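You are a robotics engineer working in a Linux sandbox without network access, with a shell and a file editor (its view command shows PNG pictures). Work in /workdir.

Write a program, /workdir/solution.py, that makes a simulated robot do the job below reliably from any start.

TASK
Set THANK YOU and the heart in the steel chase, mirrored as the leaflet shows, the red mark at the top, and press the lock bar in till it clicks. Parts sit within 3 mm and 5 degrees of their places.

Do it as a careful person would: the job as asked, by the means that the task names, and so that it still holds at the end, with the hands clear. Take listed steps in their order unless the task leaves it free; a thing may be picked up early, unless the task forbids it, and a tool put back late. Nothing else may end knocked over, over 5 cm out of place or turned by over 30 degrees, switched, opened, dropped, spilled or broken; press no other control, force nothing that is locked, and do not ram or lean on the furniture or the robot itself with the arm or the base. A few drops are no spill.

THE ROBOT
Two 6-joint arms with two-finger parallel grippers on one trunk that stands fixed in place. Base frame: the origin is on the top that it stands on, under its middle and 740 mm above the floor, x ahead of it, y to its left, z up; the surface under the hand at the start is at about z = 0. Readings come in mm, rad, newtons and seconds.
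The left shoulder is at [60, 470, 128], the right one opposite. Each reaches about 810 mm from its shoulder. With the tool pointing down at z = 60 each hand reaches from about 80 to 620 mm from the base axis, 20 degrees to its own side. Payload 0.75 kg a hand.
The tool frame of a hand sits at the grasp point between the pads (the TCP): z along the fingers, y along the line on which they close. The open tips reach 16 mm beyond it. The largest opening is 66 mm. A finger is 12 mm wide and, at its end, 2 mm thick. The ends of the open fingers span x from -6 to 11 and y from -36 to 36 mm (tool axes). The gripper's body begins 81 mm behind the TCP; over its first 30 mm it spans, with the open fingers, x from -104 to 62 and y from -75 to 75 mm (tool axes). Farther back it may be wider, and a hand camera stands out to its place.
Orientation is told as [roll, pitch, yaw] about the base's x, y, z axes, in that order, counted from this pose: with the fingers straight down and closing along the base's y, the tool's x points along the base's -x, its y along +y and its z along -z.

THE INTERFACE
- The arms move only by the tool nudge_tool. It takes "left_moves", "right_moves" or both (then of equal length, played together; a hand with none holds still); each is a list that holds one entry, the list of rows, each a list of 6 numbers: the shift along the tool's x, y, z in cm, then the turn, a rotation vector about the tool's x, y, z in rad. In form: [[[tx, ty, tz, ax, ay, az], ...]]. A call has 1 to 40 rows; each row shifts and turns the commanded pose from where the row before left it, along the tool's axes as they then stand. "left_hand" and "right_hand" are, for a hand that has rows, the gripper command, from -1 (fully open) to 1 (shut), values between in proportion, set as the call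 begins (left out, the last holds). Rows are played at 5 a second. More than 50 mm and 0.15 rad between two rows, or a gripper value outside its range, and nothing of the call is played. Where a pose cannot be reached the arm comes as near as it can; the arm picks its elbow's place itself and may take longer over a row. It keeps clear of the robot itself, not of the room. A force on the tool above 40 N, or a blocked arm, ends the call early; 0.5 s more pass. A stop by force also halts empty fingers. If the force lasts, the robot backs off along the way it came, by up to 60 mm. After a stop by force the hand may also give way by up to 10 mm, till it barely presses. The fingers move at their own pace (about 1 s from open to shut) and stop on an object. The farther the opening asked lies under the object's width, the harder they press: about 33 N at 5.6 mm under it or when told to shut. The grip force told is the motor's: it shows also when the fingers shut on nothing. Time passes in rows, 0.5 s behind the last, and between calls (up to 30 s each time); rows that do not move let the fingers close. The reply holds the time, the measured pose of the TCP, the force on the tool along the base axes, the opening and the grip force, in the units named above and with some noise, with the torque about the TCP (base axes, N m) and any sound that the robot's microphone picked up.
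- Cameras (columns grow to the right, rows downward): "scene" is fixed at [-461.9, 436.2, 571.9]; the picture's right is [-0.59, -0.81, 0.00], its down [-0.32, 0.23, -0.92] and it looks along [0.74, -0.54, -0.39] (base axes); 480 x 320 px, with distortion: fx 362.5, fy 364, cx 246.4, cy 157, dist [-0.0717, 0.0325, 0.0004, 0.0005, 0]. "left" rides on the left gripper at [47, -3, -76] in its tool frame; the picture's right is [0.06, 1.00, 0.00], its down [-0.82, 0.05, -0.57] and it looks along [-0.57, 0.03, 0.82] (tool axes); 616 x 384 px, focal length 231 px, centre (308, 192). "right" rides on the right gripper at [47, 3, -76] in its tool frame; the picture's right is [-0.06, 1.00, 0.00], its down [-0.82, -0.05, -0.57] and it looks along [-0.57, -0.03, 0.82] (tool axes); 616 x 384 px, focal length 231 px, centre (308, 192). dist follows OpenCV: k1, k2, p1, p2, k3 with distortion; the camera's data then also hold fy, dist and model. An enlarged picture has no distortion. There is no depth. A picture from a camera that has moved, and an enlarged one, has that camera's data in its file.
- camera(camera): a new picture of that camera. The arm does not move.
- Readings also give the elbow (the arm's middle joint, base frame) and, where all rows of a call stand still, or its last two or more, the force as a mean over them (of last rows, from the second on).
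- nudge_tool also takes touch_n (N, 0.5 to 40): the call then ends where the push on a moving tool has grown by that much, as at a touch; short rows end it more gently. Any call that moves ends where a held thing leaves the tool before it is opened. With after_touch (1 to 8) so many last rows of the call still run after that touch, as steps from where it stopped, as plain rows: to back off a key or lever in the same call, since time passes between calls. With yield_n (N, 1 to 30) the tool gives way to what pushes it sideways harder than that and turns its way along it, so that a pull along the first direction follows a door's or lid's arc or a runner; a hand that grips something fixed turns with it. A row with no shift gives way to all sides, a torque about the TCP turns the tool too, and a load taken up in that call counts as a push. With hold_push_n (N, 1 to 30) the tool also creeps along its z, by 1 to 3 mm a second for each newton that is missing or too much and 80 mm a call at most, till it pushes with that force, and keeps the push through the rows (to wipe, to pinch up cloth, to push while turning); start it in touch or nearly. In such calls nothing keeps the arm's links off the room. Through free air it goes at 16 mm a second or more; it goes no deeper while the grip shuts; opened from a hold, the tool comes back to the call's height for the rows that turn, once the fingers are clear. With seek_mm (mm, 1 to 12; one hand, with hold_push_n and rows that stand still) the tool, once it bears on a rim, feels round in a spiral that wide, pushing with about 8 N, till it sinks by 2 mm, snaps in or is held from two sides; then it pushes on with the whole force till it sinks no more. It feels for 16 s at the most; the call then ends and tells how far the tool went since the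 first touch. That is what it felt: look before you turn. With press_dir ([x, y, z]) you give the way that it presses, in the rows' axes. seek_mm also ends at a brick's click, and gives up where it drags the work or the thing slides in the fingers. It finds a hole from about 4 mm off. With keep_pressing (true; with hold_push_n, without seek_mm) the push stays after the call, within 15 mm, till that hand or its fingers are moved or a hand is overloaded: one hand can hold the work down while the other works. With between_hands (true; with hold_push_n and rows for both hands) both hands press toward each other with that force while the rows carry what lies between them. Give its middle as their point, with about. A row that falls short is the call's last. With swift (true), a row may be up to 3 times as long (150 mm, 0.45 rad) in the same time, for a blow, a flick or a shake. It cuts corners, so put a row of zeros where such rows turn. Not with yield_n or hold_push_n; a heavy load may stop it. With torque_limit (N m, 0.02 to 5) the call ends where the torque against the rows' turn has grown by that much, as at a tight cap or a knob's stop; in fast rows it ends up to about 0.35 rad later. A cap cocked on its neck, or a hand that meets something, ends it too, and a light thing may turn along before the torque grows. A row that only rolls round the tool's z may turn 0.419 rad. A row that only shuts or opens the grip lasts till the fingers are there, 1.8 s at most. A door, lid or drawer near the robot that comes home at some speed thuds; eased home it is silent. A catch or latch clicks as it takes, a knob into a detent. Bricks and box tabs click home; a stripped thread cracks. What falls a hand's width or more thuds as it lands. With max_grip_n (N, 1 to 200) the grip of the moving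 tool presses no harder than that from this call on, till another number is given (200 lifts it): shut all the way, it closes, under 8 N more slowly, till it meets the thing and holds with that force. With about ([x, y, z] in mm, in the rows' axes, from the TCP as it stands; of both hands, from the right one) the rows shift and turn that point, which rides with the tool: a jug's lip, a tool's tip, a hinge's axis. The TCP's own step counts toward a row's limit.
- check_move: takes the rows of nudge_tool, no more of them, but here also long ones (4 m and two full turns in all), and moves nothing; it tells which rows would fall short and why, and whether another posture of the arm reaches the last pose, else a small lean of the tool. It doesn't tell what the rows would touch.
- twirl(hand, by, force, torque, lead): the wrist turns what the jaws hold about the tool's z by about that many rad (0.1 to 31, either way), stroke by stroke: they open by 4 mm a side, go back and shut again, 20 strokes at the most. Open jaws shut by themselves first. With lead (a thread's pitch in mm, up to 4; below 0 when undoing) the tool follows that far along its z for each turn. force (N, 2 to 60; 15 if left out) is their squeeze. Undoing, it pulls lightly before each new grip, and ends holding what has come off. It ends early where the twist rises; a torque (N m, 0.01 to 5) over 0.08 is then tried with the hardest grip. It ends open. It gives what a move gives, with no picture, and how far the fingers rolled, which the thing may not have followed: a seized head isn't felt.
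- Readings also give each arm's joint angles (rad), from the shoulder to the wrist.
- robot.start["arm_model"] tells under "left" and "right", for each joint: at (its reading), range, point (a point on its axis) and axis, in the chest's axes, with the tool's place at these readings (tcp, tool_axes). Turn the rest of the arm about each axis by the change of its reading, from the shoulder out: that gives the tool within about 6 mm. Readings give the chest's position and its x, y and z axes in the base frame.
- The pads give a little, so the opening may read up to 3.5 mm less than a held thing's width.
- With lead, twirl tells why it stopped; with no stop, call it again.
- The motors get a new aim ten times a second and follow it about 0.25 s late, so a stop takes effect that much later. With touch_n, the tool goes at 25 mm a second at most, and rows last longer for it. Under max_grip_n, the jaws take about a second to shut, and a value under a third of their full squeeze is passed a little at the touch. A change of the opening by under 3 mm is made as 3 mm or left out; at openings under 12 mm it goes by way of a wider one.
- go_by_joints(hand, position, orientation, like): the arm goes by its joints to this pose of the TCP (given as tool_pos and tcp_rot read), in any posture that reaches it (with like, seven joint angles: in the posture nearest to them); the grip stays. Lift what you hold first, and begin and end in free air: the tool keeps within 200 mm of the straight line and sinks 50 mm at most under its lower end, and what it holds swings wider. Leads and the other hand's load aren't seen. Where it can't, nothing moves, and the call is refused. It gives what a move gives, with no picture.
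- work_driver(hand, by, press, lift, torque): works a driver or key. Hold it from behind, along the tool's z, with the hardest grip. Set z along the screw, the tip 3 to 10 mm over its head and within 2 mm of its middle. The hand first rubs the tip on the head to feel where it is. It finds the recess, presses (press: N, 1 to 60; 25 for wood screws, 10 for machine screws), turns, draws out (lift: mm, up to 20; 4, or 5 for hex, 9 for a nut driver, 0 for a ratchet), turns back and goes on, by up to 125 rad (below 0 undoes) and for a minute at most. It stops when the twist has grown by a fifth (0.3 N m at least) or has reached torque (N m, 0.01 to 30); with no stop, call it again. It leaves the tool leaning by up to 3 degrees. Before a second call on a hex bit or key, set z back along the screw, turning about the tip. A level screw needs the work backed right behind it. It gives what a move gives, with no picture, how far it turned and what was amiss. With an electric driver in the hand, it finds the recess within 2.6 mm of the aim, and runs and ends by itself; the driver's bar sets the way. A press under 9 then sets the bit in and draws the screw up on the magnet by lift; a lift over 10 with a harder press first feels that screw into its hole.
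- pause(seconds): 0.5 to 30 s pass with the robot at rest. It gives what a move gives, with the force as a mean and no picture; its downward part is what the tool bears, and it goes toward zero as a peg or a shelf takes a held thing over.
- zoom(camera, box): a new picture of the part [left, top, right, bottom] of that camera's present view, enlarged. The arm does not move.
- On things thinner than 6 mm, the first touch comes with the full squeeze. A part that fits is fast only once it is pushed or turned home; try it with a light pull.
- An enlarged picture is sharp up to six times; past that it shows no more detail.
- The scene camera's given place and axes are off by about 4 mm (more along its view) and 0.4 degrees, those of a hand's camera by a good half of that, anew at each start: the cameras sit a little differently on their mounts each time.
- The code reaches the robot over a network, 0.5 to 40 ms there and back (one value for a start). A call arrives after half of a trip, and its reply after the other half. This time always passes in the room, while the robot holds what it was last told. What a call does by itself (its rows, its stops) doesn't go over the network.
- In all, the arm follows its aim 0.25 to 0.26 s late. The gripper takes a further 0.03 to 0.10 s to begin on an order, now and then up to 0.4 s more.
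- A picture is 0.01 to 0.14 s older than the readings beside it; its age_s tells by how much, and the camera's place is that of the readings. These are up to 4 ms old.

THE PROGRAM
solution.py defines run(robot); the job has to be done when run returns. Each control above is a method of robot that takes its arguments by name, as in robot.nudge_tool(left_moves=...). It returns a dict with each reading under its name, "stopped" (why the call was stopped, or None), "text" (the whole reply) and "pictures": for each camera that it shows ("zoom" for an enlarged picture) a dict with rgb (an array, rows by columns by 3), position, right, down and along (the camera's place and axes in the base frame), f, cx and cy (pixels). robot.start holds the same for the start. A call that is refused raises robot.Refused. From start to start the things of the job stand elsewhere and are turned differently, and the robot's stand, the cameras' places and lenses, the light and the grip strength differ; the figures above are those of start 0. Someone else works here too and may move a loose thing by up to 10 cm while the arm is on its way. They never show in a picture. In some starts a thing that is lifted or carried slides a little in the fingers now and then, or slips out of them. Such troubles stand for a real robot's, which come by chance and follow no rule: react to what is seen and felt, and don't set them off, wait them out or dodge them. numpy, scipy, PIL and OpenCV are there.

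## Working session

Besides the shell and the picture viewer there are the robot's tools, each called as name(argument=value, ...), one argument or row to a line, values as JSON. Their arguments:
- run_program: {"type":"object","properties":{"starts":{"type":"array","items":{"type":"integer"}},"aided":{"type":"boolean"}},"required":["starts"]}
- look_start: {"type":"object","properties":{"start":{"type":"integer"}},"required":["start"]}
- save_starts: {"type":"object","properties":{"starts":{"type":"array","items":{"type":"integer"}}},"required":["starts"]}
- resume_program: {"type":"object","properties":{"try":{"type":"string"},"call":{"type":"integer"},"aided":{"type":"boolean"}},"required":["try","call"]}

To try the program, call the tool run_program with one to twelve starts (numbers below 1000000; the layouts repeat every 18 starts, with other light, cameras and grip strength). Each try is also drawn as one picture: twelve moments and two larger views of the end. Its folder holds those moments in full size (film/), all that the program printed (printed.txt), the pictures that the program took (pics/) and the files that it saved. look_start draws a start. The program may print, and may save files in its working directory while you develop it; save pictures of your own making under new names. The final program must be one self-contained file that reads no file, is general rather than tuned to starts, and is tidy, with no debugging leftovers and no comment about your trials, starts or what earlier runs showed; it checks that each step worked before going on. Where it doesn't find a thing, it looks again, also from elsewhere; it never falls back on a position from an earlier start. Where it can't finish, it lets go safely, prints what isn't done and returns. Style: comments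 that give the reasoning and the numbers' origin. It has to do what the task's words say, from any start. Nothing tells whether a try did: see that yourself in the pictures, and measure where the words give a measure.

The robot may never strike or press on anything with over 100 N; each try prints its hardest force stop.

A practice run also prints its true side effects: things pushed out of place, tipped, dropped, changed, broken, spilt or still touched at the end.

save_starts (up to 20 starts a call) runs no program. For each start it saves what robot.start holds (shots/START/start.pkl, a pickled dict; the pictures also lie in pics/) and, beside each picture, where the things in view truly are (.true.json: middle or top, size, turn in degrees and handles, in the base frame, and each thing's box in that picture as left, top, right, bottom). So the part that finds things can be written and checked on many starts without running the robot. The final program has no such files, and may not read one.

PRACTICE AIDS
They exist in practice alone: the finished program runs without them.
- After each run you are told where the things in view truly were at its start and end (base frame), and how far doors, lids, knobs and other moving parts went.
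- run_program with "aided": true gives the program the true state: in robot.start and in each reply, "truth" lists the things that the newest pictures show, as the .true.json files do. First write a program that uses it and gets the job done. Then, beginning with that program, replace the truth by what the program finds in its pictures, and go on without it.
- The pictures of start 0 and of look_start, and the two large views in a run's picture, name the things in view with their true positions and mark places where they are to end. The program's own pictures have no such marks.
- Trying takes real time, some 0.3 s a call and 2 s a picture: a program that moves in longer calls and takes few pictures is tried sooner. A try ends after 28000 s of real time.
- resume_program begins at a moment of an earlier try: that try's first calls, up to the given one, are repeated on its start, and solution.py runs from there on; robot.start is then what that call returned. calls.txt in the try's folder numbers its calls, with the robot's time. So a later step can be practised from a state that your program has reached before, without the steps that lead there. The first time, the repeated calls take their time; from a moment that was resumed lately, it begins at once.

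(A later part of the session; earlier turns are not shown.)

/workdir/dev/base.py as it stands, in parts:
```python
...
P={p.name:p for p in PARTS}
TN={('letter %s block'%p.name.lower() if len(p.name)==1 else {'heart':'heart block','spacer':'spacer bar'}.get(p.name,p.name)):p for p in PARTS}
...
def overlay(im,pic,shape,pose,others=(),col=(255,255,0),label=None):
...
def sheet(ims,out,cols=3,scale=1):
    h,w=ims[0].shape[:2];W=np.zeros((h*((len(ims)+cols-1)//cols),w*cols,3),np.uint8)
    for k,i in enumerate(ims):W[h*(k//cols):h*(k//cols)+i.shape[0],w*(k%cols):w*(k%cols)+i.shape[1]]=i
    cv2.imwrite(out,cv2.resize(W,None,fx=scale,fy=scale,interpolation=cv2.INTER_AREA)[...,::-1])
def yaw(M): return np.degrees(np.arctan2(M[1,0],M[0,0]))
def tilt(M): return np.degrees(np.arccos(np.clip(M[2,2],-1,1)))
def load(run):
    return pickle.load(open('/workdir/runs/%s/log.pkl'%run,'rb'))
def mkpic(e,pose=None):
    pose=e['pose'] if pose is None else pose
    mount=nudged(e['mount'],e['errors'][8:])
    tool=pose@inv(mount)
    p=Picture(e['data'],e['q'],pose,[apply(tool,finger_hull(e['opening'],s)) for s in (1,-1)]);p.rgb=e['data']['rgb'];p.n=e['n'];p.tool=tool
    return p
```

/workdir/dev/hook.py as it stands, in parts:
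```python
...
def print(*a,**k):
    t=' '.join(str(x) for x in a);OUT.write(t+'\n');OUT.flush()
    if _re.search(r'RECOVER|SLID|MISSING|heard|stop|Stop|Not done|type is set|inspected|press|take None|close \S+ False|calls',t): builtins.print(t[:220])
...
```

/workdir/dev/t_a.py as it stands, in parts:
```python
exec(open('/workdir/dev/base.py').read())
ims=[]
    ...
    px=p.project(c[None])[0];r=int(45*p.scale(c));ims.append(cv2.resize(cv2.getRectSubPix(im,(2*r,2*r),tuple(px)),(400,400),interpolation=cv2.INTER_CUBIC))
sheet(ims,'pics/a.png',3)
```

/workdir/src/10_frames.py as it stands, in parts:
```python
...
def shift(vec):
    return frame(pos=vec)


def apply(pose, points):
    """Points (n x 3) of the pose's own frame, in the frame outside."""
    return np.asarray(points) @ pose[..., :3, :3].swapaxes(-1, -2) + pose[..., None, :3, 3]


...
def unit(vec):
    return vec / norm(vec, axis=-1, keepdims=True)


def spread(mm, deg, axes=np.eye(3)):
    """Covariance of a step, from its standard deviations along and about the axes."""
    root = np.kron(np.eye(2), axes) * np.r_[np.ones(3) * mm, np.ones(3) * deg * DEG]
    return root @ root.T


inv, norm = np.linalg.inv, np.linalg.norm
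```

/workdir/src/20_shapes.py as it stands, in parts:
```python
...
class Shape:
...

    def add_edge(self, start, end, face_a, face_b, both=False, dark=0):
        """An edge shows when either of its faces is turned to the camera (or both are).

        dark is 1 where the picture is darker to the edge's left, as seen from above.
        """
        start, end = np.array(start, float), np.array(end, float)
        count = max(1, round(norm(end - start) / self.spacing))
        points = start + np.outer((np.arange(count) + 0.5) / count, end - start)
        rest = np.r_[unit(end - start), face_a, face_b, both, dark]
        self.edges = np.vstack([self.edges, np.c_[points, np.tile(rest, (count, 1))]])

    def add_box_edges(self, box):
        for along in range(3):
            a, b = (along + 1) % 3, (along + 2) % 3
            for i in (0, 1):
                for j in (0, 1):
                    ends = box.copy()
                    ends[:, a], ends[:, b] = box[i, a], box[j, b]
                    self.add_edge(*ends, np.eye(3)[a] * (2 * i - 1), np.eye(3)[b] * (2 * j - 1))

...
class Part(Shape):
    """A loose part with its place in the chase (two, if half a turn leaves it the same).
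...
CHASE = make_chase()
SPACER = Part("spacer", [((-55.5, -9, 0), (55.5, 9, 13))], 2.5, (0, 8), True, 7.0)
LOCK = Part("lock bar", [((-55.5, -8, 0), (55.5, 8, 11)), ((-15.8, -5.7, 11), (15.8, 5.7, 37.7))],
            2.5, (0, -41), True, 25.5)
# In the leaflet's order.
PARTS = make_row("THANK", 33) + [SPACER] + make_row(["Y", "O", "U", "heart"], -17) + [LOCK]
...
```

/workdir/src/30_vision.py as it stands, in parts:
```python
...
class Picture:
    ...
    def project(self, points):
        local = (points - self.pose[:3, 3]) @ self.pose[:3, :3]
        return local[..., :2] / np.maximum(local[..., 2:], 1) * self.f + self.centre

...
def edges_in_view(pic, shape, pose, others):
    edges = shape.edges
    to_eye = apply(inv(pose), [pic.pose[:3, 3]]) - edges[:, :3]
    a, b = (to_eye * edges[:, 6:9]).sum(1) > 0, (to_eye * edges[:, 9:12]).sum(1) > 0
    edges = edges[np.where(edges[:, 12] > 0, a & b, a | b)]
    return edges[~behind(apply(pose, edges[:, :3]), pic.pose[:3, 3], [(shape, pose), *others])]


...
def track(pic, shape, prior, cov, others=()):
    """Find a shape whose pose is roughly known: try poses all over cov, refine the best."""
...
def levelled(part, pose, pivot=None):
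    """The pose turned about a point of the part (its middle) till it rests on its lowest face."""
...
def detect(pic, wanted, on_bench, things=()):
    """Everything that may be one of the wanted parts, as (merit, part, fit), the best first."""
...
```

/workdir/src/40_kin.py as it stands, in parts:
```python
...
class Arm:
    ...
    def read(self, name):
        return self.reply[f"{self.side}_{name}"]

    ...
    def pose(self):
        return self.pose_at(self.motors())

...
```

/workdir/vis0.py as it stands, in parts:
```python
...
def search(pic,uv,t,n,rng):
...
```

run_program(
  starts=[4,9,12,15],
  aided=true,
)

```text
start 4: the program ran to its end; ended at 816 s after 347 calls; force stops 0; side effects: none; picture: runs/014_start4/film.png
truly, at the start (base frame, mm): letter t block middle [190.0, 260.0, 21.0], turned -159.0 degrees; letter h block middle [448.0, -196.0, 21.0], turned 9.0 degrees; letter a block middle [115.0, -48.0, 12.0], turned -41.0 degrees; letter n block middle [442.0, -44.0, 21.0], turned -107.0 degrees; letter k block middle [293.0, -192.0, 21.0], turned -16.0 degrees; letter y block middle [187.0, 313.0, 21.0], turned 137.0 degrees; letter o block middle [216.0, 190.0, 21.0], turned 175.0 degrees; heart block middle [168.0, -315.0, 18.0], turned -165.0 degrees; spacer bar middle [433.0, 90.0, 16.0], turned 18.0 degrees; lock bar middle [337.0, -116.0, 16.0], turned -160.0 degrees; steel chase middle [285.0, 0.0, 18.0], turned -90.0 degrees; wood type board middle [360.0, 0.0, 5.0], turned -90.0 degrees; wood type leaflet middle [637.0, 0.0, 133.0], turned -90.0 degrees
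truly, at the end (base frame, mm): letter t block middle [319.0, -47.0, 27.0], turned -90.0 degrees; letter h block middle [319.0, -26.0, 27.0], turned -90.0 degrees; letter a block middle [319.0, -3.0, 27.0], turned -90.0 degrees; letter n block middle [319.0, 21.0, 27.0], turned -90.0 degrees; letter k block middle [319.0, 44.0, 27.0], turned -90.0 degrees; letter y block middle [269.0, -44.0, 27.0], turned -90.0 degrees; letter o block middle [269.0, -20.0, 27.0], turned 90.0 degrees; letter u block middle [269.0, 2.0, 27.0], turned -90.0 degrees; heart block middle [269.0, 34.0, 27.0], turned -90.0 degrees; spacer bar middle [294.0, -1.0, 22.0], turned -90.0 degrees; lock bar middle [244.0, -1.0, 34.0], turned 90.0 degrees; squishy toy middle [300.0, -741.0, 186.0]; coin dish middle [450.0, -760.0, 167.0], turned 0.0 degrees
#83 close H False False TRUE [507.0, -146.0, 21.0] y5 t0
   [343 nudge_tool] ['heard: snap']
#343 press {'hold_push_n': 12} [241.7  -1.2  70.4] [-0.9, -0.3, 14.3] None True
The type is set and the lock bar has clicked.
{'calls': 347, 'pics': 80}

start 9: the program ran to its end; ended at 955 s after 402 calls; force stops 0; side effects: none; picture: runs/014_start9/film.png
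truly, at the start (base frame, mm): letter t block middle [156.0, 215.0, 10.0], turned 149.0 degrees; letter h block middle [448.0, -23.0, 21.0], turned 29.0 degrees; letter a block middle [219.0, -261.0, 21.0], turned -49.0 degrees; letter n block middle [491.0, -148.0, 21.0], turned -123.0 degrees; letter k block middle [203.0, -378.0, 21.0], turned 107.0 degrees; letter y block middle [284.0, 273.0, 21.0], turned -33.0 degrees; letter o block middle [190.0, 109.0, 21.0], turned 104.0 degrees; letter u block middle [125.0, -292.0, 12.0], turned -119.0 degrees; heart block middle [174.0, -147.0, 19.0], turned -36.0 degrees; spacer bar middle [393.0, 96.0, 16.0], turned -132.0 degrees; lock bar middle [432.0, -237.0, 16.0], turned 35.0 degrees; steel chase middle [285.0, -50.0, 18.0], turned -90.0 degrees; wood type board middle [360.0, -50.0, 5.0], turned -90.0 degrees
truly, at the end (base frame, mm): letter t block middle [319.0, -96.0, 27.0], turned -90.0 degrees; letter h block middle [319.0, -76.0, 27.0], turned -90.0 degrees; letter a block middle [319.0, -52.0, 27.0], turned -90.0 degrees; letter n block middle [319.0, -28.0, 27.0], turned -90.0 degrees; letter k block middle [319.0, -6.0, 27.0], turned -90.0 degrees; letter y block middle [269.0, -94.0, 27.0], turned -90.0 degrees; letter o block middle [269.0, -70.0, 27.0], turned 90.0 degrees; letter u block middle [269.0, -48.0, 27.0], turned -90.0 degrees; heart block middle [269.0, -16.0, 27.0], turned -90.0 degrees; spacer bar middle [294.0, -50.0, 22.0], turned 90.0 degrees; lock bar middle [244.0, -50.0, 34.0], turned 90.0 degrees; squishy toy middle [300.0, -791.0, 186.0]; steel chase middle [286.0, -50.0, 18.0], turned -90.0 degrees; wood type board middle [360.0, -50.0, 5.0], turned -90.0 degrees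; coin dish middle [450.0, -810.0, 167.0], turned 0.0 degrees
#95 inspected [158.1 210.9   8.8] []
#95 inspected [ 560.3 -135.6   11.3] []
#396 press {'hold_push_n': 12} [252.1 -50.6  71.8] [-1.0, -1.4, 13.1] None False
#397 press {'hold_push_n': 20} [252.2 -50.2  71.8] [-1.9, -4.2, 21.2] None False
   [398 nudge_tool] ['heard: snap']
#398 press {'hold_push_n': 30} [251.7 -50.2  70.9] [-4.2, -8.2, 33.4] None True
The type is set and the lock bar has clicked.
{'calls': 402, 'pics': 95}

start 12: the program ran to its end; ended at 827 s after 360 calls; force stops 0; side effects: none; picture: runs/014_start12/film.png
truly, at the start (base frame, mm): letter t block middle [269.0, 186.0, 21.0], turned 74.0 degrees; letter h block middle [425.0, 148.0, 21.0], turned 122.0 degrees; letter a block middle [159.0, 102.0, 15.0], turned 41.0 degrees; letter n block middle [411.0, -41.0, 21.0], turned 115.0 degrees; letter k block middle [200.0, -188.0, 21.0], turned 148.0 degrees; letter y block middle [135.0, 223.0, 12.0], turned 51.0 degrees; letter o block middle [171.0, 298.0, 18.0], turned -46.0 degrees; letter u block middle [316.0, -341.0, 21.0], turned -169.0 degrees; heart block middle [167.0, -20.0, 18.0], turned -126.0 degrees; spacer bar middle [476.0, 77.0, 16.0], turned 97.0 degrees; lock bar middle [429.0, -185.0, 16.0], turned -25.0 degrees; steel chase middle [285.0, 0.0, 18.0], turned -90.0 degrees; wood type board middle [360.0, 0.0, 5.0], turned -90.0 degrees; wood type leaflet middle [637.0, 0.0, 133.0], turned -90.0 degrees
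truly, at the end (base frame, mm): letter t block middle [319.0, -47.0, 27.0], turned -90.0 degrees; letter h block middle [319.0, -26.0, 27.0], turned -90.0 degrees; letter a block middle [319.0, -3.0, 27.0], turned -90.0 degrees; letter n block middle [319.0, 21.0, 27.0], turned 90.0 degrees; letter k block middle [319.0, 43.0, 27.0], turned -90.0 degrees; letter y block middle [269.0, -44.0, 27.0], turned -90.0 degrees; letter o block middle [269.0, -21.0, 27.0], turned 90.0 degrees; letter u block middle [269.0, 1.0, 27.0], turned -90.0 degrees; heart block middle [269.0, 33.0, 27.0], turned -90.0 degrees; spacer bar middle [294.0, 0.0, 22.0], turned 90.0 degrees; lock bar middle [244.0, -1.0, 34.0], turned -90.0 degrees; squishy toy middle [300.0, -741.0, 186.0]; coin dish middle [450.0, -760.0, 167.0], turned 0.0 degrees; steel chase middle [285.0, -1.0, 18.0], turned -90.0 degrees
#299 take None 25.9 last fit 0.49 [ 2.1  0.7  0.9 -0.2 -0.1 -0.1]
#311 held 0.65/385 tip [-7.2 -0.2 21.7] lean 13.9 cl [-0.0, 1.0, -0.03] moved [-1.5  7.6  6.1  1.4  1.9  0.1] SLID
   [356 nudge_tool] ['heard: snap']
#356 press {'hold_push_n': 12} [252.   -0.6  70.2] [-1.9, -2.4, 13.0] None True
The type is set and the lock bar has clicked.
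{'calls': 360, 'pics': 81}

start 15: the program ran to its end; ended at 936 s after 397 calls; force stops 0; side effects: none; picture: runs/014_start15/film.png
truly, at the start (base frame, mm): letter t block middle [123.0, -73.0, 12.0], turned -123.0 degrees; letter h block middle [468.0, -33.0, 21.0], turned -52.0 degrees; letter a block middle [264.0, -350.0, 21.0], turned 107.0 degrees; letter n block middle [458.0, 100.0, 21.0], turned -73.0 degrees; letter k block middle [23.0, -223.0, 12.0], turned -24.0 degrees; letter y block middle [249.0, 240.0, 21.0], turned 82.0 degrees; letter o block middle [274.0, 138.0, 21.0], turned 42.0 degrees; letter u block middle [290.0, -224.0, 21.0], turned -104.0 degrees; heart block middle [228.0, -157.0, 21.0], turned -5.0 degrees; spacer bar middle [373.0, 79.0, 16.0], turned 150.0 degrees; lock bar middle [440.0, -172.0, 16.0], turned 112.0 degrees; squishy toy middle [300.0, -791.0, 186.0]; coin dish middle [450.0, -810.0, 167.0], turned 0.0 degrees
truly, at the end (base frame, mm): letter t block middle [320.0, -98.0, 27.0], turned -90.0 degrees; letter h block middle [320.0, -77.0, 27.0], turned -90.0 degrees; letter a block middle [320.0, -54.0, 27.0], turned -90.0 degrees; letter n block middle [320.0, -30.0, 27.0], turned -90.0 degrees; letter k block middle [320.0, -8.0, 27.0], turned -90.0 degrees; letter y block middle [270.0, -95.0, 27.0], turned -90.0 degrees; letter o block middle [270.0, -71.0, 27.0], turned -90.0 degrees; letter u block middle [270.0, -49.0, 27.0], turned -90.0 degrees; heart block middle [270.0, -18.0, 27.0], turned -90.0 degrees; spacer bar middle [295.0, -52.0, 22.0], turned 90.0 degrees; lock bar middle [245.0, -51.0, 34.0], turned 90.0 degrees; squishy toy middle [300.0, -791.0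, 186.0]; steel chase middle [286.0, -51.0, 18.0], turned -90.0 degrees; coin dish middle [450.0, -810.0, 167.0], turned 0.0 degrees; wood type board middle [360.0, -50.0, 5.0], turned -90.0 degrees
   [327 nudge_tool] ['stopped in row 5 (right hand): the held thing left the tool; the commanded pose is now the measured one']
#331 check 10 heart 0.95 [ 0.3  0.7 -0.2] MISSING ['lock bar']
#331 RECOVER None
   [393 nudge_tool] ['heard: snap']
#393 press {'hold_push_n': 12} [245.7 -47.5  70. ] [-1.3, -2.5, 14.2] None True
The type is set and the lock bar has clicked.
{'calls': 397, 'pics': 89}
```

```bash
cd /workdir; for s in 4 12 15; do echo == $s; case $s in 4) r='#(7[0-9]|8[0-9]|9[0-9]|10[0-9]) ';; 12) r='#(29[0-9]|3[0-5][0-9]) ';; 15) r='#(3[0-9][0-9]) ';; esac; grep -E "$r" runs/014_start$s/trace.txt | cut -c1-210; done
```

```text
== 4
#70 take ('T', 'tip [-0.4  0.9 15.1] lean 15.0 cl [0.0, 1.0, -0.0]') 30.8 last fit 0.95 [-0.1 -0.1  0.6  0.2  0.1 -0.2]
#72 held 0.88/192 tip [ 0.6 -0.  17.1] lean 13.4 cl [0.0, 1.0, -0.01] moved [ 1.   0.5 -2.  -1.6 -0.5  0.2] 
 #72 cal left chase True 0.89/456 innov [-1.9 -0.5  0.8  0.1  0.1 -0.1] chase [287.   -2.    8.5] y-90.0 t0.0
#76 release T miss [-1.   1.3  2.1  0.2  0.2  0.1] F [3.6, -5.8, 3.0]
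#80 check 1 T 1.07 [ 1.1  0.9 -0.1] 
#80 plan H 0.4 right final tip [ 0.   0.  15.2] lean 7.5 cl [0.0, 1.0, 0.0]
#83 close H False False TRUE [507.0, -146.0, 21.0] y5 t0
#85 located N[442, -47, 20] t0 sp[438, 88, 14] t0 lo[335, -116, 16] t93 O[219, 190, 19] t0 K[293, -194, 19] t0 A[114, -49, 5] t0 U[59, -152, 7] t0 Y[190, 313, 21] t0 he[168, -317, 17] t15 H[509, -148, 18] t0
#87 close H True [ 508.6 -148.3   20.6] y5.0 t0.5 TRUE [507.0, -146.0, 21.0] y5 t0
#95 take ('H', 'tip [-0.7  0.4 12.3] lean 7.4 cl [0.0, 1.0, 0.0]') 30.8 last fit 0.87 [-0.5  0.   0.8  0.  -0.2 -0.1]
#97 held 0.89/247 tip [-2.2 -0.  13.4] lean 7.2 cl [0.0, 1.0, -0.01] moved [ 0.5 -1.5 -1.1 -0.2 -0.4  0.1] 
 #97 cal right chase True 0.69/492 innov [ 0.3 -0.   0.2 -0.1 -0.1 -0.1] chase [287.3  -1.4   8.5] y-90.0 t0.0
#103 release H miss [-2.1  0.8  1.  -0.   0.1  0.2] F [-3.0, -1.9, 7.8]
#107 check 2 H 0.91 [ 0.9  0.9 -0.1] 
#107 plan A 0.2 right final tip [ 0.   0.  15.2] lean 7.5 cl [0.0, 1.0, 0.0]
#109 close A True [116.6 -49.2   9.3] y-40.6 t3.2 TRUE [115.0, -48.0, 12.0] y-41 t0
== 12
#291 held 0.85/462 tip [-0.1  0.5 25.7] lean 52.6 cl [1.0, -0.0, 0.01] moved [-0.2 -0.  -0.1 -0.2  0.   0.1] 
#293 release lock bar miss [ 0.1  0.5  0.8  0.2 -0.2  0.2] F [0.9, 6.2, 5.5]
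#295 plan lock bar 0.1 right final tip [ 0.   0.  25.5] lean 0.0 cl [0.0, 1.0, 0.0]
#297 close lock bar True [ 256.3 -134.1   12.6] y30.8 t1.4 TRUE [245.0, -134.0, 28.0] y31 t0
#299 take None 25.9 last fit 0.49 [ 2.1  0.7  0.9 -0.2 -0.1 -0.1]
#301 close lock bar True [ 250.2 -137.    14.3] y30.9 t3.3 TRUE [245.0, -134.0, 28.0] y31 t0
#309 take ('lock bar', 'tip [ 0.2  0.5 27.1] lean 15.2 cl [-0.0, 1.0, -0.0]') 15.2 last fit 0.58 [ 0.8 -2.5 -1.5 -0.4 -0.8 -0.3]
#311 held 0.65/385 tip [-7.2 -0.2 21.7] lean 13.9 cl [-0.0, 1.0, -0.03] moved [-1.5  7.6  6.1  1.4  1.9  0.1] SLID
#311 plan lock bar 0.3 right stage [ 316.4 -201.6    8.5] y-89.3 t0.0 tip [-7.2 -0.2 21.7] lean 13.9 cl [-0.0, 1.0, -0.03]
#313 held 0.66/387 tip [-8.2 -0.3 22.8] lean 13.2 cl [-0.0, 1.0, -0.04] moved [ 0.2 -1.3 -1.  -0.8 -0.3  0.1] 
#315 release lock bar miss [ 0.4 -0.4 -0.   0.2  0.   0.1] F [5.0, 4.9, -1.7]
#317 plan lock bar 0.1 right final tip [ 0.   0.  25.5] lean 0.0 cl [0.0, 1.0, 0.0]
#319 close lock bar True [ 316.9 -200.4   26. ] y90.8 t0.4 TRUE [308.0, -199.0, 28.0] y-89 t0
#329 take ('lock bar', 'tip [ 0.6 -0.1 26. ] lean 0.2 cl [-0.0, 1.0, 0.0]') 11.2 last fit 0.96 [0.1 0.2 2.1 1.1 0.1 0.2]
#331 held 0.91/250 tip [-0.4 -0.3 25.6] lean 0.5 cl [-0.0, 1.0, -0.01] moved [-0.4  0.9  0.4  0.   0.6  0. ] 
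#340 held 0.91/255 tip [-0.6 -0.2 25.7] lean 1.7 cl [-0.0, 1.0, -0.01] moved [ 0.1  1.  -0.   1.8 -0.1 -0. ] 
#348 release lock bar miss [-3.5  2.7  1.9  0.4  0.2  0.1] F [-0.5, 1.6, 2.2]
#352 check 11 T 1.00 [ 1.   1.  -0.3] | H 0.88 [0.8 1.  0. ] | A 0.92 [0.7 1.  0.3] | N 0.92 [0.7 1.  0. ] | K 0.86 [0.5 1.  0.1] | spacer 1.03 [-0.3  0.9  0.   0.  -0.5 -0. ] | Y 1.10 [ 0.9  0.8 -0. ] | O 0.98
#356 press {'hold_push_n': 12} [252.   -0.6  70.2] [-1.9, -2.4, 13.0] None True
#359 check 11 T 0.95 [ 1.   0.9 -0.1] | H 0.85 [0.8 0.9 0.1] | A 0.90 [0.7 0.9 0.1] | N 0.89 [0.6 0.8 0. ] | K 0.88 [0.4 0.8 0.1] | spacer 0.71 [-0.3  0.5 -0.3  0.  -0.1  0.1] | Y 1.13 [ 0.9  0.5 -0.1] | O 0.98
== 15
#304 take ('heart', 'tip [ 0.1 -0.9 14.1] lean 0.2 cl [-0.0, -1.0, 0.0]') 30.9 last fit 0.88 [ 0.6  0.  -0.  -0.3  0.3  0.3]
#306 held 0.78/289 tip [ 1.5  0.1 17.8] lean 1.4 cl [0.0, -1.0, 0.0] moved [-1.1  0.9 -3.7 -1.3  0.  -0.1] 
 #306 cal right chase True 0.62/279 innov [ 0.1 -0.2 -0.3 -0.   0.  -0.1] chase [282.1 -49.6   8.3] y-90.5 t0.0
#313 release heart miss [-2.4  2.2  1.5  0.  -0.  -0. ] F [-1.5, -2.8, 4.4]
#317 check 10 heart 0.89 [0.4 0.9 0.1] 
#317 plan lock bar 10.0 right stage [ 233.3 -249.    10.8] y59.5 t16.0 tip [ 0.   1.8 25.1] lean 67.5 cl [-1.0, -0.0, -0.0]
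#319 close lock bar True [ 436.7 -169.8   14.7] y111.0 t94.9 TRUE [440.0, -172.0, 16.0] y112 t94
#331 check 10 heart 0.95 [ 0.3  0.7 -0.2] MISSING ['lock bar']
#331 RECOVER None
#333 located lo[441, -167, 14] t93
#333 plan lock bar 8.7 right stage [ 353.8 -183.4   17.4] y-159.8 t94.0 tip [ 0.   2.  24.1] lean 97.5 cl [1.0, 0.0, 0.0]
#335 close lock bar True [ 441.3 -167.2   15.7] y110.6 t94.3 TRUE [445.0, -170.0, 16.0] y111 t94
#335 plan lock bar 8.7 right stage [ 353.8 -183.4   17.4] y-159.9 t94.0 tip [ 0.   2.  24.1] lean 97.5 cl [1.0, 0.0, 0.0]
#343 take ('lock bar', 'tip [-0.   2.4 23.6] lean 97.4 cl [1.0, -0.0, -0.0]') 31.3 last fit 0.80 [ 0.   0.   0.1 -0.1 -0.2 -0. ]
#343 plan lock bar 8.7 right stage [ 353.8 -183.4   17.4] y-160.2 t94.0 tip [-0.   2.4 23.6] lean 97.4 cl [1.0, -0.0, -0.0]
#345 held 0.74/430 tip [-0.1  1.6 23.8] lean 97.5 cl [1.0, -0.0, -0.0] moved [ 0.  -0.2  0.8 -0.   0.   0.1] 
#346 release lock bar miss [ 0.3  0.9 -0.9 -0.3 -0.  -0. ] F [1.8, 1.4, 1.0]
#348 plan lock bar 4.9 right stage [ 233.3 -249.     9.7] y59.5 t8.0 tip [ 0.   1.7 25.4] lean 60.0 cl [-1.0, -0.0, -0.0]
#350 close lock bar True [ 348.6 -165.3   15.5] y-159.7 t95.5 TRUE [352.0, -168.0, 16.0] y-160 t94
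#359 take ('lock bar', 'tip [-0.1  1.  25.1] lean 59.9 cl [-1.0, -0.0, 0.0]') 31.3 last fit 0.80 [ 0.1  0.5  0.5 -2.2 -0.6 -0.2]
#362 held 0.74/205 tip [ 0.2 -0.  26.4] lean 58.9 cl [-1.0, -0.0, 0.0] moved [-0.9  0.1 -1.1 -0.6 -0.8 -0. ] 
#364 release lock bar miss [-0.4 -0.1 -0.8 -0.3 -0.  -0.1] F [-0.4, -1.0, -0.1]
#366 plan lock bar 0.0 right final tip [ 0.   0.  25.5] lean 0.0 cl [0.0, 1.0, 0.0]
#368 close lock bar True [ 231.8 -248.8   26.7] y59.6 t1.0 TRUE [235.0, -251.0, 28.0] y60 t0
#376 take ('lock bar', 'tip [ 0.5 -0.4 24.9] lean 0.3 cl [-0.0, 1.0, -0.01]') 11.2 last fit 0.87 [ 0.9  0.3  0.5 -0.9 -0.1  0. ]
#378 held 0.84/237 tip [ 0.4 -0.3 24.2] lean 0.6 cl [-0.0, 1.0, -0.01] moved [ 0.  -0.   0.7 -0.1  0.3  0.2] 
 #378 cal right chase True 0.69/240 innov [ 0.2 -0.5 -0.3 -0.1  0.   0. ] chase [282.4 -49.7   8.3] y-90.5 t0.0
#385 release lock bar miss [-3.1  3.1  1.1  0.2 -0.   0.1] F [-1.8, 3.0, 11.6]
#389 check 11 T 0.80 [ 1.1  0.9 -0.1] | H 0.91 [1.  0.9 0. ] | A 0.92 [0.8 0.9 0.4] | N 0.89 [0.7 0.9 0. ] | K 0.91 [0.5 0.9 0.1] | spacer 0.89 [ 0.3  1.1  0.1  0.3  0.2 -0.1] | Y 1.08 [ 1.2  0.7 -0. ] | O 0.98
#393 press {'hold_push_n': 12} [245.7 -47.5  70. ] [-1.3, -2.5, 14.2] None True
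#396 check 11 T 0.99 [ 1.1  0.8 -0.2] | H 0.92 [ 0.8  0.8 -0. ] | A 0.94 [0.6 0.8 0.6] | N 0.95 [0.6 0.8 0. ] | K 0.96 [0.4 0.8 0.2] | spacer 0.68 [ 0.2  0.6  0.1  0.  -0.   0. ] | Y 1.12 [ 1.   0.6 -0. ] | O 0
```

```bash
cd /workdir; cat runs/01[24]_start*/trace.txt | grep -E ' cal .*False| held 0\.[0-6]|last fit 0\.[0-6]' | cut -c1-200; cat runs/01[24]_start*/trace.txt | grep ' release ' | python3 -c "
import sys,re,numpy as np
R=[]
for l in sys.stdin:
    m=re.search(r'release (.*) miss \[(.*?)\] F \[(.*)\]',l);R.append((m[1],np.array(m[2].split(),float),np.array(m[3].split(','),float)))
M=np.array([r[1] for r in R]);F=np.array([r[2] for r in R]);print(len(R),M.min(0),M.max(0),abs(F).max(0))"
```

```text
#372 take None 46.0 last fit 0.24 [ 5.8 -4.1 -0.3  0.1  0.3  1.9]
#385 take ('lock bar', 'tip [-3.1  3.8 24.9] lean 59.9 cl [-1.0, 0.01, 0.0]') 31.9 last fit 0.62 [ 0.2 -0.7  1.  -0.8 -0.2  0.6]
#299 take None 25.9 last fit 0.49 [ 2.1  0.7  0.9 -0.2 -0.1 -0.1]
#309 take ('lock bar', 'tip [ 0.2  0.5 27.1] lean 15.2 cl [-0.0, 1.0, -0.0]') 15.2 last fit 0.58 [ 0.8 -2.5 -1.5 -0.4 -0.8 -0.3]
#311 held 0.65/385 tip [-7.2 -0.2 21.7] lean 13.9 cl [-0.0, 1.0, -0.03] moved [-1.5  7.6  6.1  1.4  1.9  0.1] SLID
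#313 held 0.66/387 tip [-8.2 -0.3 22.8] lean 13.2 cl [-0.0, 1.0, -0.04] moved [ 0.2 -1.3 -1.  -0.8 -0.3  0.1] 
83 [-4.5 -0.6 -0.9 -0.3 -0.3 -0.3] [2.8 3.4 3.8 0.9 0.6 0.4] [ 5.3  7.9 12.8]
```

```bash
cd /workdir; cat > dev/show.py <<'E'
# show.py run name first last : fits of a part in the logged pictures
exec(open('/workdir/dev/base.py').read())
L=load(sys.argv[1]);part=P[sys.argv[2]];a,b=int(sys.argv[3]),int(sys.argv[4])
ims=[]
for e in L:
    if e['kind']!='pic' or not a<=e['n']<=b: continue
    n=e['n'];F=[f for f in L if f['kind']=='fit' and f['n']==n and f['name']==part.name]
    p=mkpic(e);im=p.rgb.copy()
    def s(M): return '%s y%.0f t%.0f'%(apply(M,[part.middle])[0].round(),yaw(M),tilt(M))
    print(n,[('%.2f'%f['score'],s(f['pose']),'prior',s(f['prior'])) for f in F[:1]],[('%.2f'%m,s(f.pose)) for m,_,f in detect(p,[part],on_bench)[:2]])
    if F: f=max(F,key=lambda f:f['score']);p.pose=f['cam'];overlay(im,p,part,f['pose'])
    cv2.putText(im,str(n),(5,375),0,0.7,(255,255,255),2);ims.append(im)
sheet(ims[:6],'pics/a.png',2)
E
python3 dev/show.py 014_start12 'lock bar' 291 319
```

```text
291 [('0.85', '[ 257. -137.   42.] y30 t8', 'prior', '[ 257. -137.   42.] y30 t8')] []
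297 [('0.66', '[ 255. -136.   28.] y31 t1', 'prior', '[ 257. -137.   31.] y31 t0')] [('0.98', '[ 256. -134.   13.] y31 t1'), ('0.00', '[ 255. -135.   12.] y-149 t94')]
299 [('0.49', '[ 258. -133.   13.] y31 t1', 'prior', '[ 256. -134.   13.] y31 t1')] [('0.00', '[ 255. -135.   28.] y31 t1'), ('0.00', '[ 250. -138.   11.] y-149 t94')]
301 [('0.83', '[ 253. -136.   14.] y31 t2', 'prior', '[ 256. -134.   13.] y31 t1')] [('1.02', '[ 250. -137.   14.] y31 t3'), ('0.00', '[ 255. -140.   19.] y-126 t94')]
303 [('0.58', '[ 251. -139.   13.] y31 t3', 'prior', '[ 250. -137.   14.] y31 t3')] [('0.00', '[ 256. -135.   28.] y30 t0')]
311 [('0.41', '[252.  -2.  71.] y90 t5', 'prior', '[253.  -2.  71.] y90 t4')] []
313 [('0.66', '[ 319. -202.   39.] y-89 t1', 'prior', '[ 319. -201.   40.] y-89 t0')] []
319 [('0.83', '[ 317. -200.   26.] y-89 t1', 'prior', '[ 317. -203.   29.] y-89 t0')] [('1.04', '[ 317. -200.   26.] y91 t0'), ('0.00', '[ 318. -212.    5.] y-89 t94')]
```

View /workdir/pics/a.png

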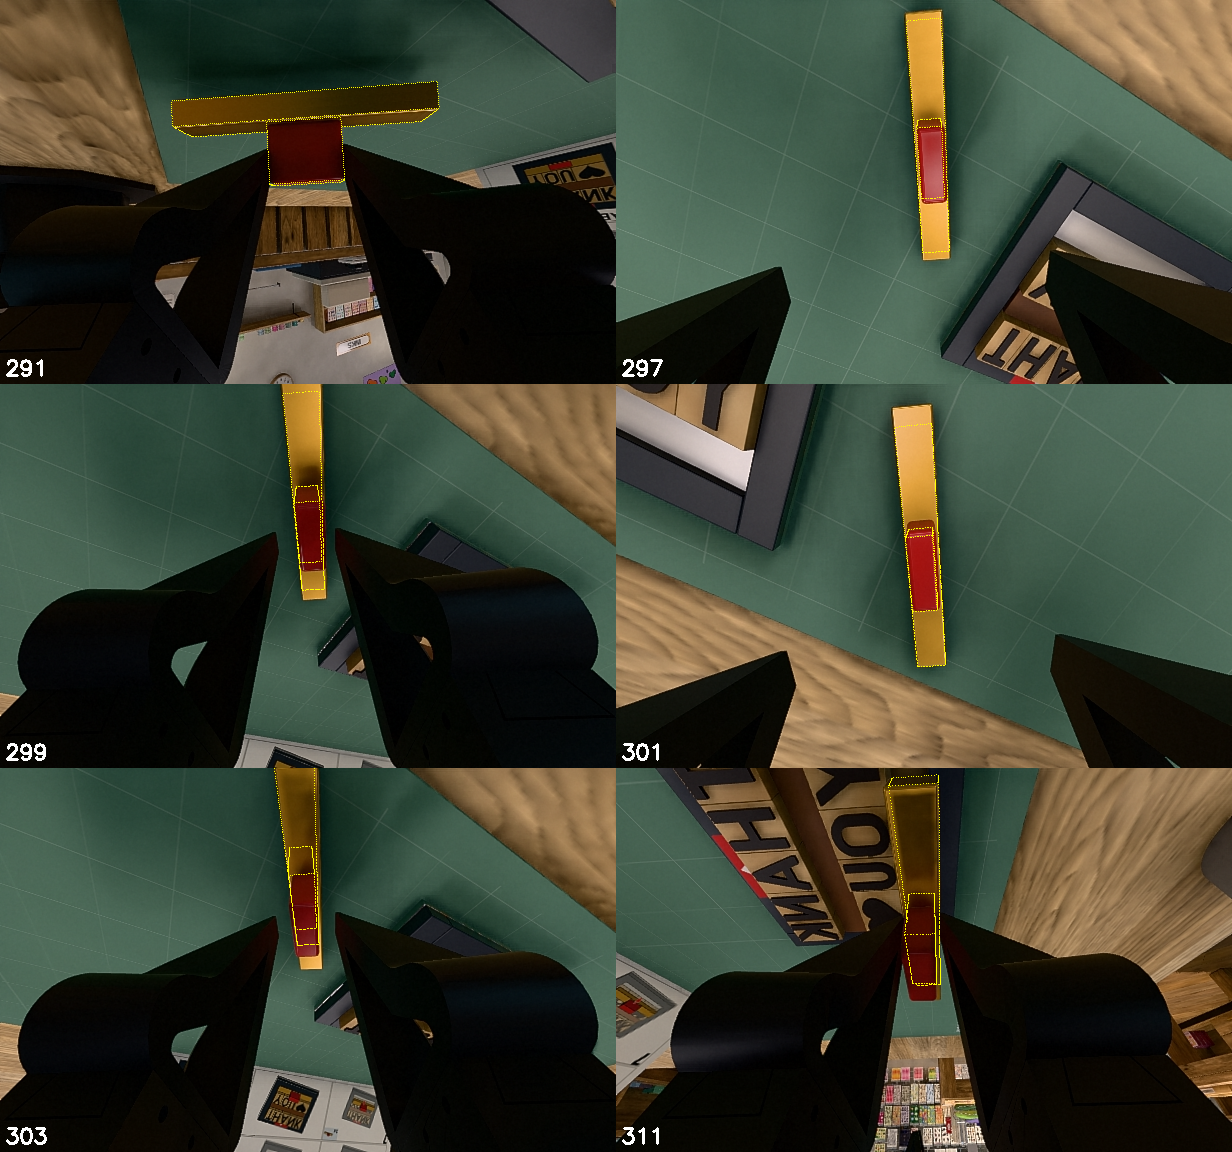

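```bash
cd /workdir; cat > dev/t_bar.py <<'E'
# score of the bars at the right depth against wrong depths, and per edge residuals
exec(open('/workdir/dev/base.py').read())
L=load('014_start12')
for n in (297,301,319):
    e=[e for e in L if e['kind']=='pic' and e['n']==n][0];p=mkpic(e)
    f0=[f for f in L if f['kind']=='fit' and f['n']==n and f['name']=='lock bar'][0]['pose']
    mid=apply(f0,[LOCK.middle])[0];ray=unit(mid-p.pose[:3,3]);out=[]
    for z in range(10,40,3):
        g=shift(ray*(z-mid[2])/ray[2])@levelled(LOCK,f0)
        f=track(p,LOCK,g,spread((3,3,0.1),(0.3,0.3,2)));out.append('%d:%.2f'%(z,f.score))
        if z==25: best=f
    print(n,' '.join(out))
    if n==297:
        big=cv2.resize(p.rgb,None,fx=4,fy=4,interpolation=cv2.INTER_CUBIC);ed=edges_in_view(p,LOCK,best.pose,())
        for x,y in (p.project(apply(best.pose,ed[:,:3]))+0.5)*4: cv2.circle(big,(int(x),int(y)),1,(0,255,255),-1)
        cv2.imwrite('pics/a.png',big[:1100,1000:1500,::-1].transpose(1,0,2))
E
python3 dev/t_bar.py
```

```text
297 10:0.70 13:0.71 16:0.66 19:0.62 22:0.63 25:0.61 28:0.61 31:0.54 34:0.47 37:0.45
301 10:0.69 13:0.69 16:0.69 19:0.66 22:0.64 25:0.63 28:0.60 31:0.52 34:0.44 37:0.45
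319 10:0.56 13:0.67 16:0.74 19:0.78 22:0.79 25:0.83 28:0.78 31:0.66 34:0.56 37:0.52
```

View /workdir/pics/a.png

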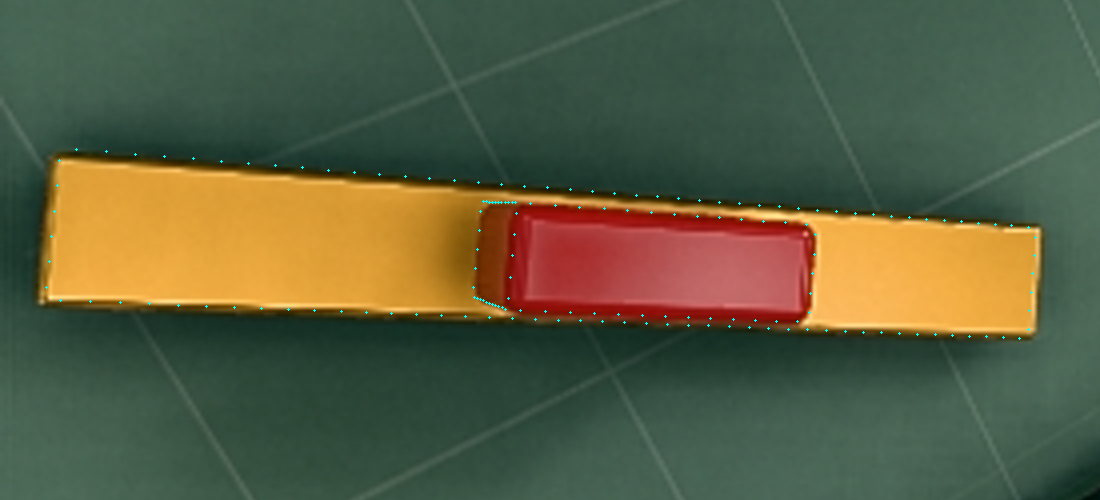

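```bash
cd /workdir; python3 - <<'E'
def rep(s,a,b):
    assert s.count(a)==1,(a,s.count(a));return s.replace(a,b)
p='src/20_shapes.py';s=open(p).read()
s=rep(s,'''    def add_edge(self, start, end, face_a, face_b, both=False, dark=0):''','''    def add_edge(self, start, end, face_a, face_b, both=False, dark=0, least=1):''')
s=rep(s,"count = max(1, round(norm(end - start) / self.spacing))","count = max(least, round(norm(end - start) / self.spacing))")
s=rep(s,'''    def add_box_edges(self, box):
''','''    def add_box_edges(self, box):
        """A bar's short edges alone tell its length and so its distance: they get extra points."""
''')
s=rep(s,'''                    self.add_edge(*ends, np.eye(3)[a] * (2 * i - 1), np.eye(3)[b] * (2 * j - 1))''','''                    self.add_edge(*ends, np.eye(3)[a] * (2 * i - 1), np.eye(3)[b] * (2 * j - 1),
                                  least=14)''')
s=rep(s,'''SPACER = Part("spacer", [((-55.5, -9, 0), (55.5, 9, 13))], 2.5, (0, 8), True, 7.0)
LOCK = Part("lock bar", [((-55.5, -8, 0), (55.5, 8, 11)), ((-15.8, -5.7, 11), (15.8, 5.7, 37.7))],
            2.5, (0, -41), True, 25.5)
''','''SPACER = Part("spacer", [((-55.5, -9, 0), (55.5, 9, 13))], 3.5, (0, 8), True, 7.0)
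# The brass bar's rounded edges make it look 0.8 mm narrower than its 16 mm.
LOCK = Part("lock bar", [((-55.5, -7.6, 0), (55.5, 7.6, 11)), ((-15.8, -5.7, 11), (15.8, 5.7, 37.7))],
            3.5, (0, -41), True, 25.5)
''')
open(p,'w').write(s)
E
python3 dev/t_bar.py; python3 dev/t_eval.py bars 012_start2 012_start3 011_start1 011_start4 009_start0 > /tmp/a.txt & python3 dev/t_eval.py bars 014_start4 014_start9 014_start12 014_start15; wait; cat /tmp/a.txt
```

```text
297 10:0.51 13:0.50 16:0.61 19:0.53 22:0.69 25:0.74 28:0.82 31:0.64 34:0.70 37:0.61
301 10:0.49 13:0.51 16:0.47 19:0.60 22:0.69 25:0.76 28:0.79 31:0.64 34:0.64 37:0.50
319 10:0.53 13:0.55 16:0.55 19:0.60 22:0.63 25:0.78 28:0.85 31:0.66 34:0.65 37:0.61
BAD 014_start4 43 lock bar m1.00 s0.83 [-1.11 -6.49 -1.74] dy -1 dt 10 dist 333
BAD 014_start12 31 lock bar m1.07 s0.89 [20.1  -3.97 -4.02] dy 1 dt -0 dist 351
BAD 014_start12 37 lock bar m0.95 s0.79 [16.94 -1.41 -0.34] dy 1 dt -0 dist 385
BAD 014_start12 44 lock bar m1.16 s0.96 [13.57 -5.    3.94] dy 1 dt -8 dist 316
BAD 014_start12 46 spacer m1.19 s0.99 [16.25 -3.1  -1.77] dy 1 dt 0 dist 333
good 43 bad 5 miss 0 0.21 s/pic
BAD 012_start2 60 spacer m0.72 s0.70 [-100.25 -439.74    9.26] dy 36 dt 0 dist 343
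BAD 012_start3 43 lock bar m1.02 s0.85 [  2.57 -10.46  -7.49] dy -2 dt -7 dist 336
BAD 011_start4 43 lock bar m1.01 s0.84 [-0.69 -5.21 -1.07] dy -2 dt 10 dist 333
good 50 bad 3 miss 0 0.19 s/pic
```

```bash
cd /workdir; cat > dev/t_a.py <<'E'
exec(open('/workdir/dev/base.py').read())
R=[];ims=[]
for run in '012_start2 012_start3 011_start1 011_start4 009_start0 014_start4 014_start9 014_start12 014_start15'.split():
    L=load(run);ch=[e for e in L if e['kind']=='fit' and e['name']=='chase' and e['score']>0.8][-1]['pose']
    for e in L:
        if e['kind']!='pic' or e['n']<30 or e['opening']<60: continue
        p=mkpic(e);T={TN[k]:v for k,v in e['truth'].items() if k in TN}
        best={}
        for m,part,f in detect(p,[SPACER,LOCK],on_bench,[(CHASE,ch)]):
            c=apply(f.pose,[part.middle])[0];v=T.get(part);ok=v is not None and norm(c-v['centre'])<25
            if norm(c[:2]-ch[:2,3])<60 or (part,ok) in best or m<0.3: continue
            best[part,ok]=1;R.append((ok,round(float(m),2),round(float(f.score),2),int(f.seen),part.name[0],run[2:],e['n']))
            if not ok and m>0.45: ims.append(overlay(p.rgb.copy(),p,part,f.pose,label='%.2f'%m))
print(sorted(r for r in R if r[0])[:16]);print(sorted(r for r in R if not r[0])[-12:])
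sheet(ims[:6],'pics/a.png',2)
E
python3 dev/t_a.py
```

```text
[(np.True_, 0.76, 0.64, 854, 'l', '1_start1', 55), (np.True_, 0.8, 0.67, 1036, 'l', '4_start12', 52), (np.True_, 0.82, 0.68, 840, 'l', '2_start2', 368), (np.True_, 0.82, 0.68, 917, 'l', '4_start9', 52), (np.True_, 0.83, 0.7, 815, 'l', '2_start2', 41), (np.True_, 0.85, 0.71, 941, 'l', '4_start4', 304), (np.True_, 0.86, 0.72, 749, 'l', '9_start0', 75), (np.True_, 0.86, 0.72, 941, 'l', '4_start15', 319), (np.True_, 0.88, 0.74, 1039, 'l', '4_start4', 41), (np.True_, 0.89, 0.74, 1039, 'l', '1_start4', 39), (np.True_, 0.9, 0.75, 458, 'l', '2_start3', 51), (np.True_, 0.9, 0.75, 651, 'l', '4_start15', 43), (np.True_, 0.9, 0.75, 752, 'l', '4_start4', 190), (np.True_, 0.91, 0.76, 864, 'l', '2_start2', 52), (np.True_, 0.92, 0.76, 623, 'l', '2_start2', 62), (np.True_, 0.92, 0.77, 752, 'l', '2_start2', 37)]
[(np.False_, 0.4, 0.33, 836, 'l', '4_start15', 368), (np.False_, 0.41, 0.34, 850, 'l', '4_start15', 43), (np.False_, 0.45, 0.38, 371, 'l', '4_start15', 275), (np.False_, 0.59, 0.49, 360, 's', '4_start9', 41), (np.False_, 0.72, 0.7, 171, 's', '2_start2', 60), (np.False_, 0.79, 0.66, 486, 's', '4_start12', 31), (np.False_, 0.88, 0.73, 301, 's', '4_start12', 237), (np.False_, 1.11, 0.92, 276, 's', '4_start9', 268)]
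```

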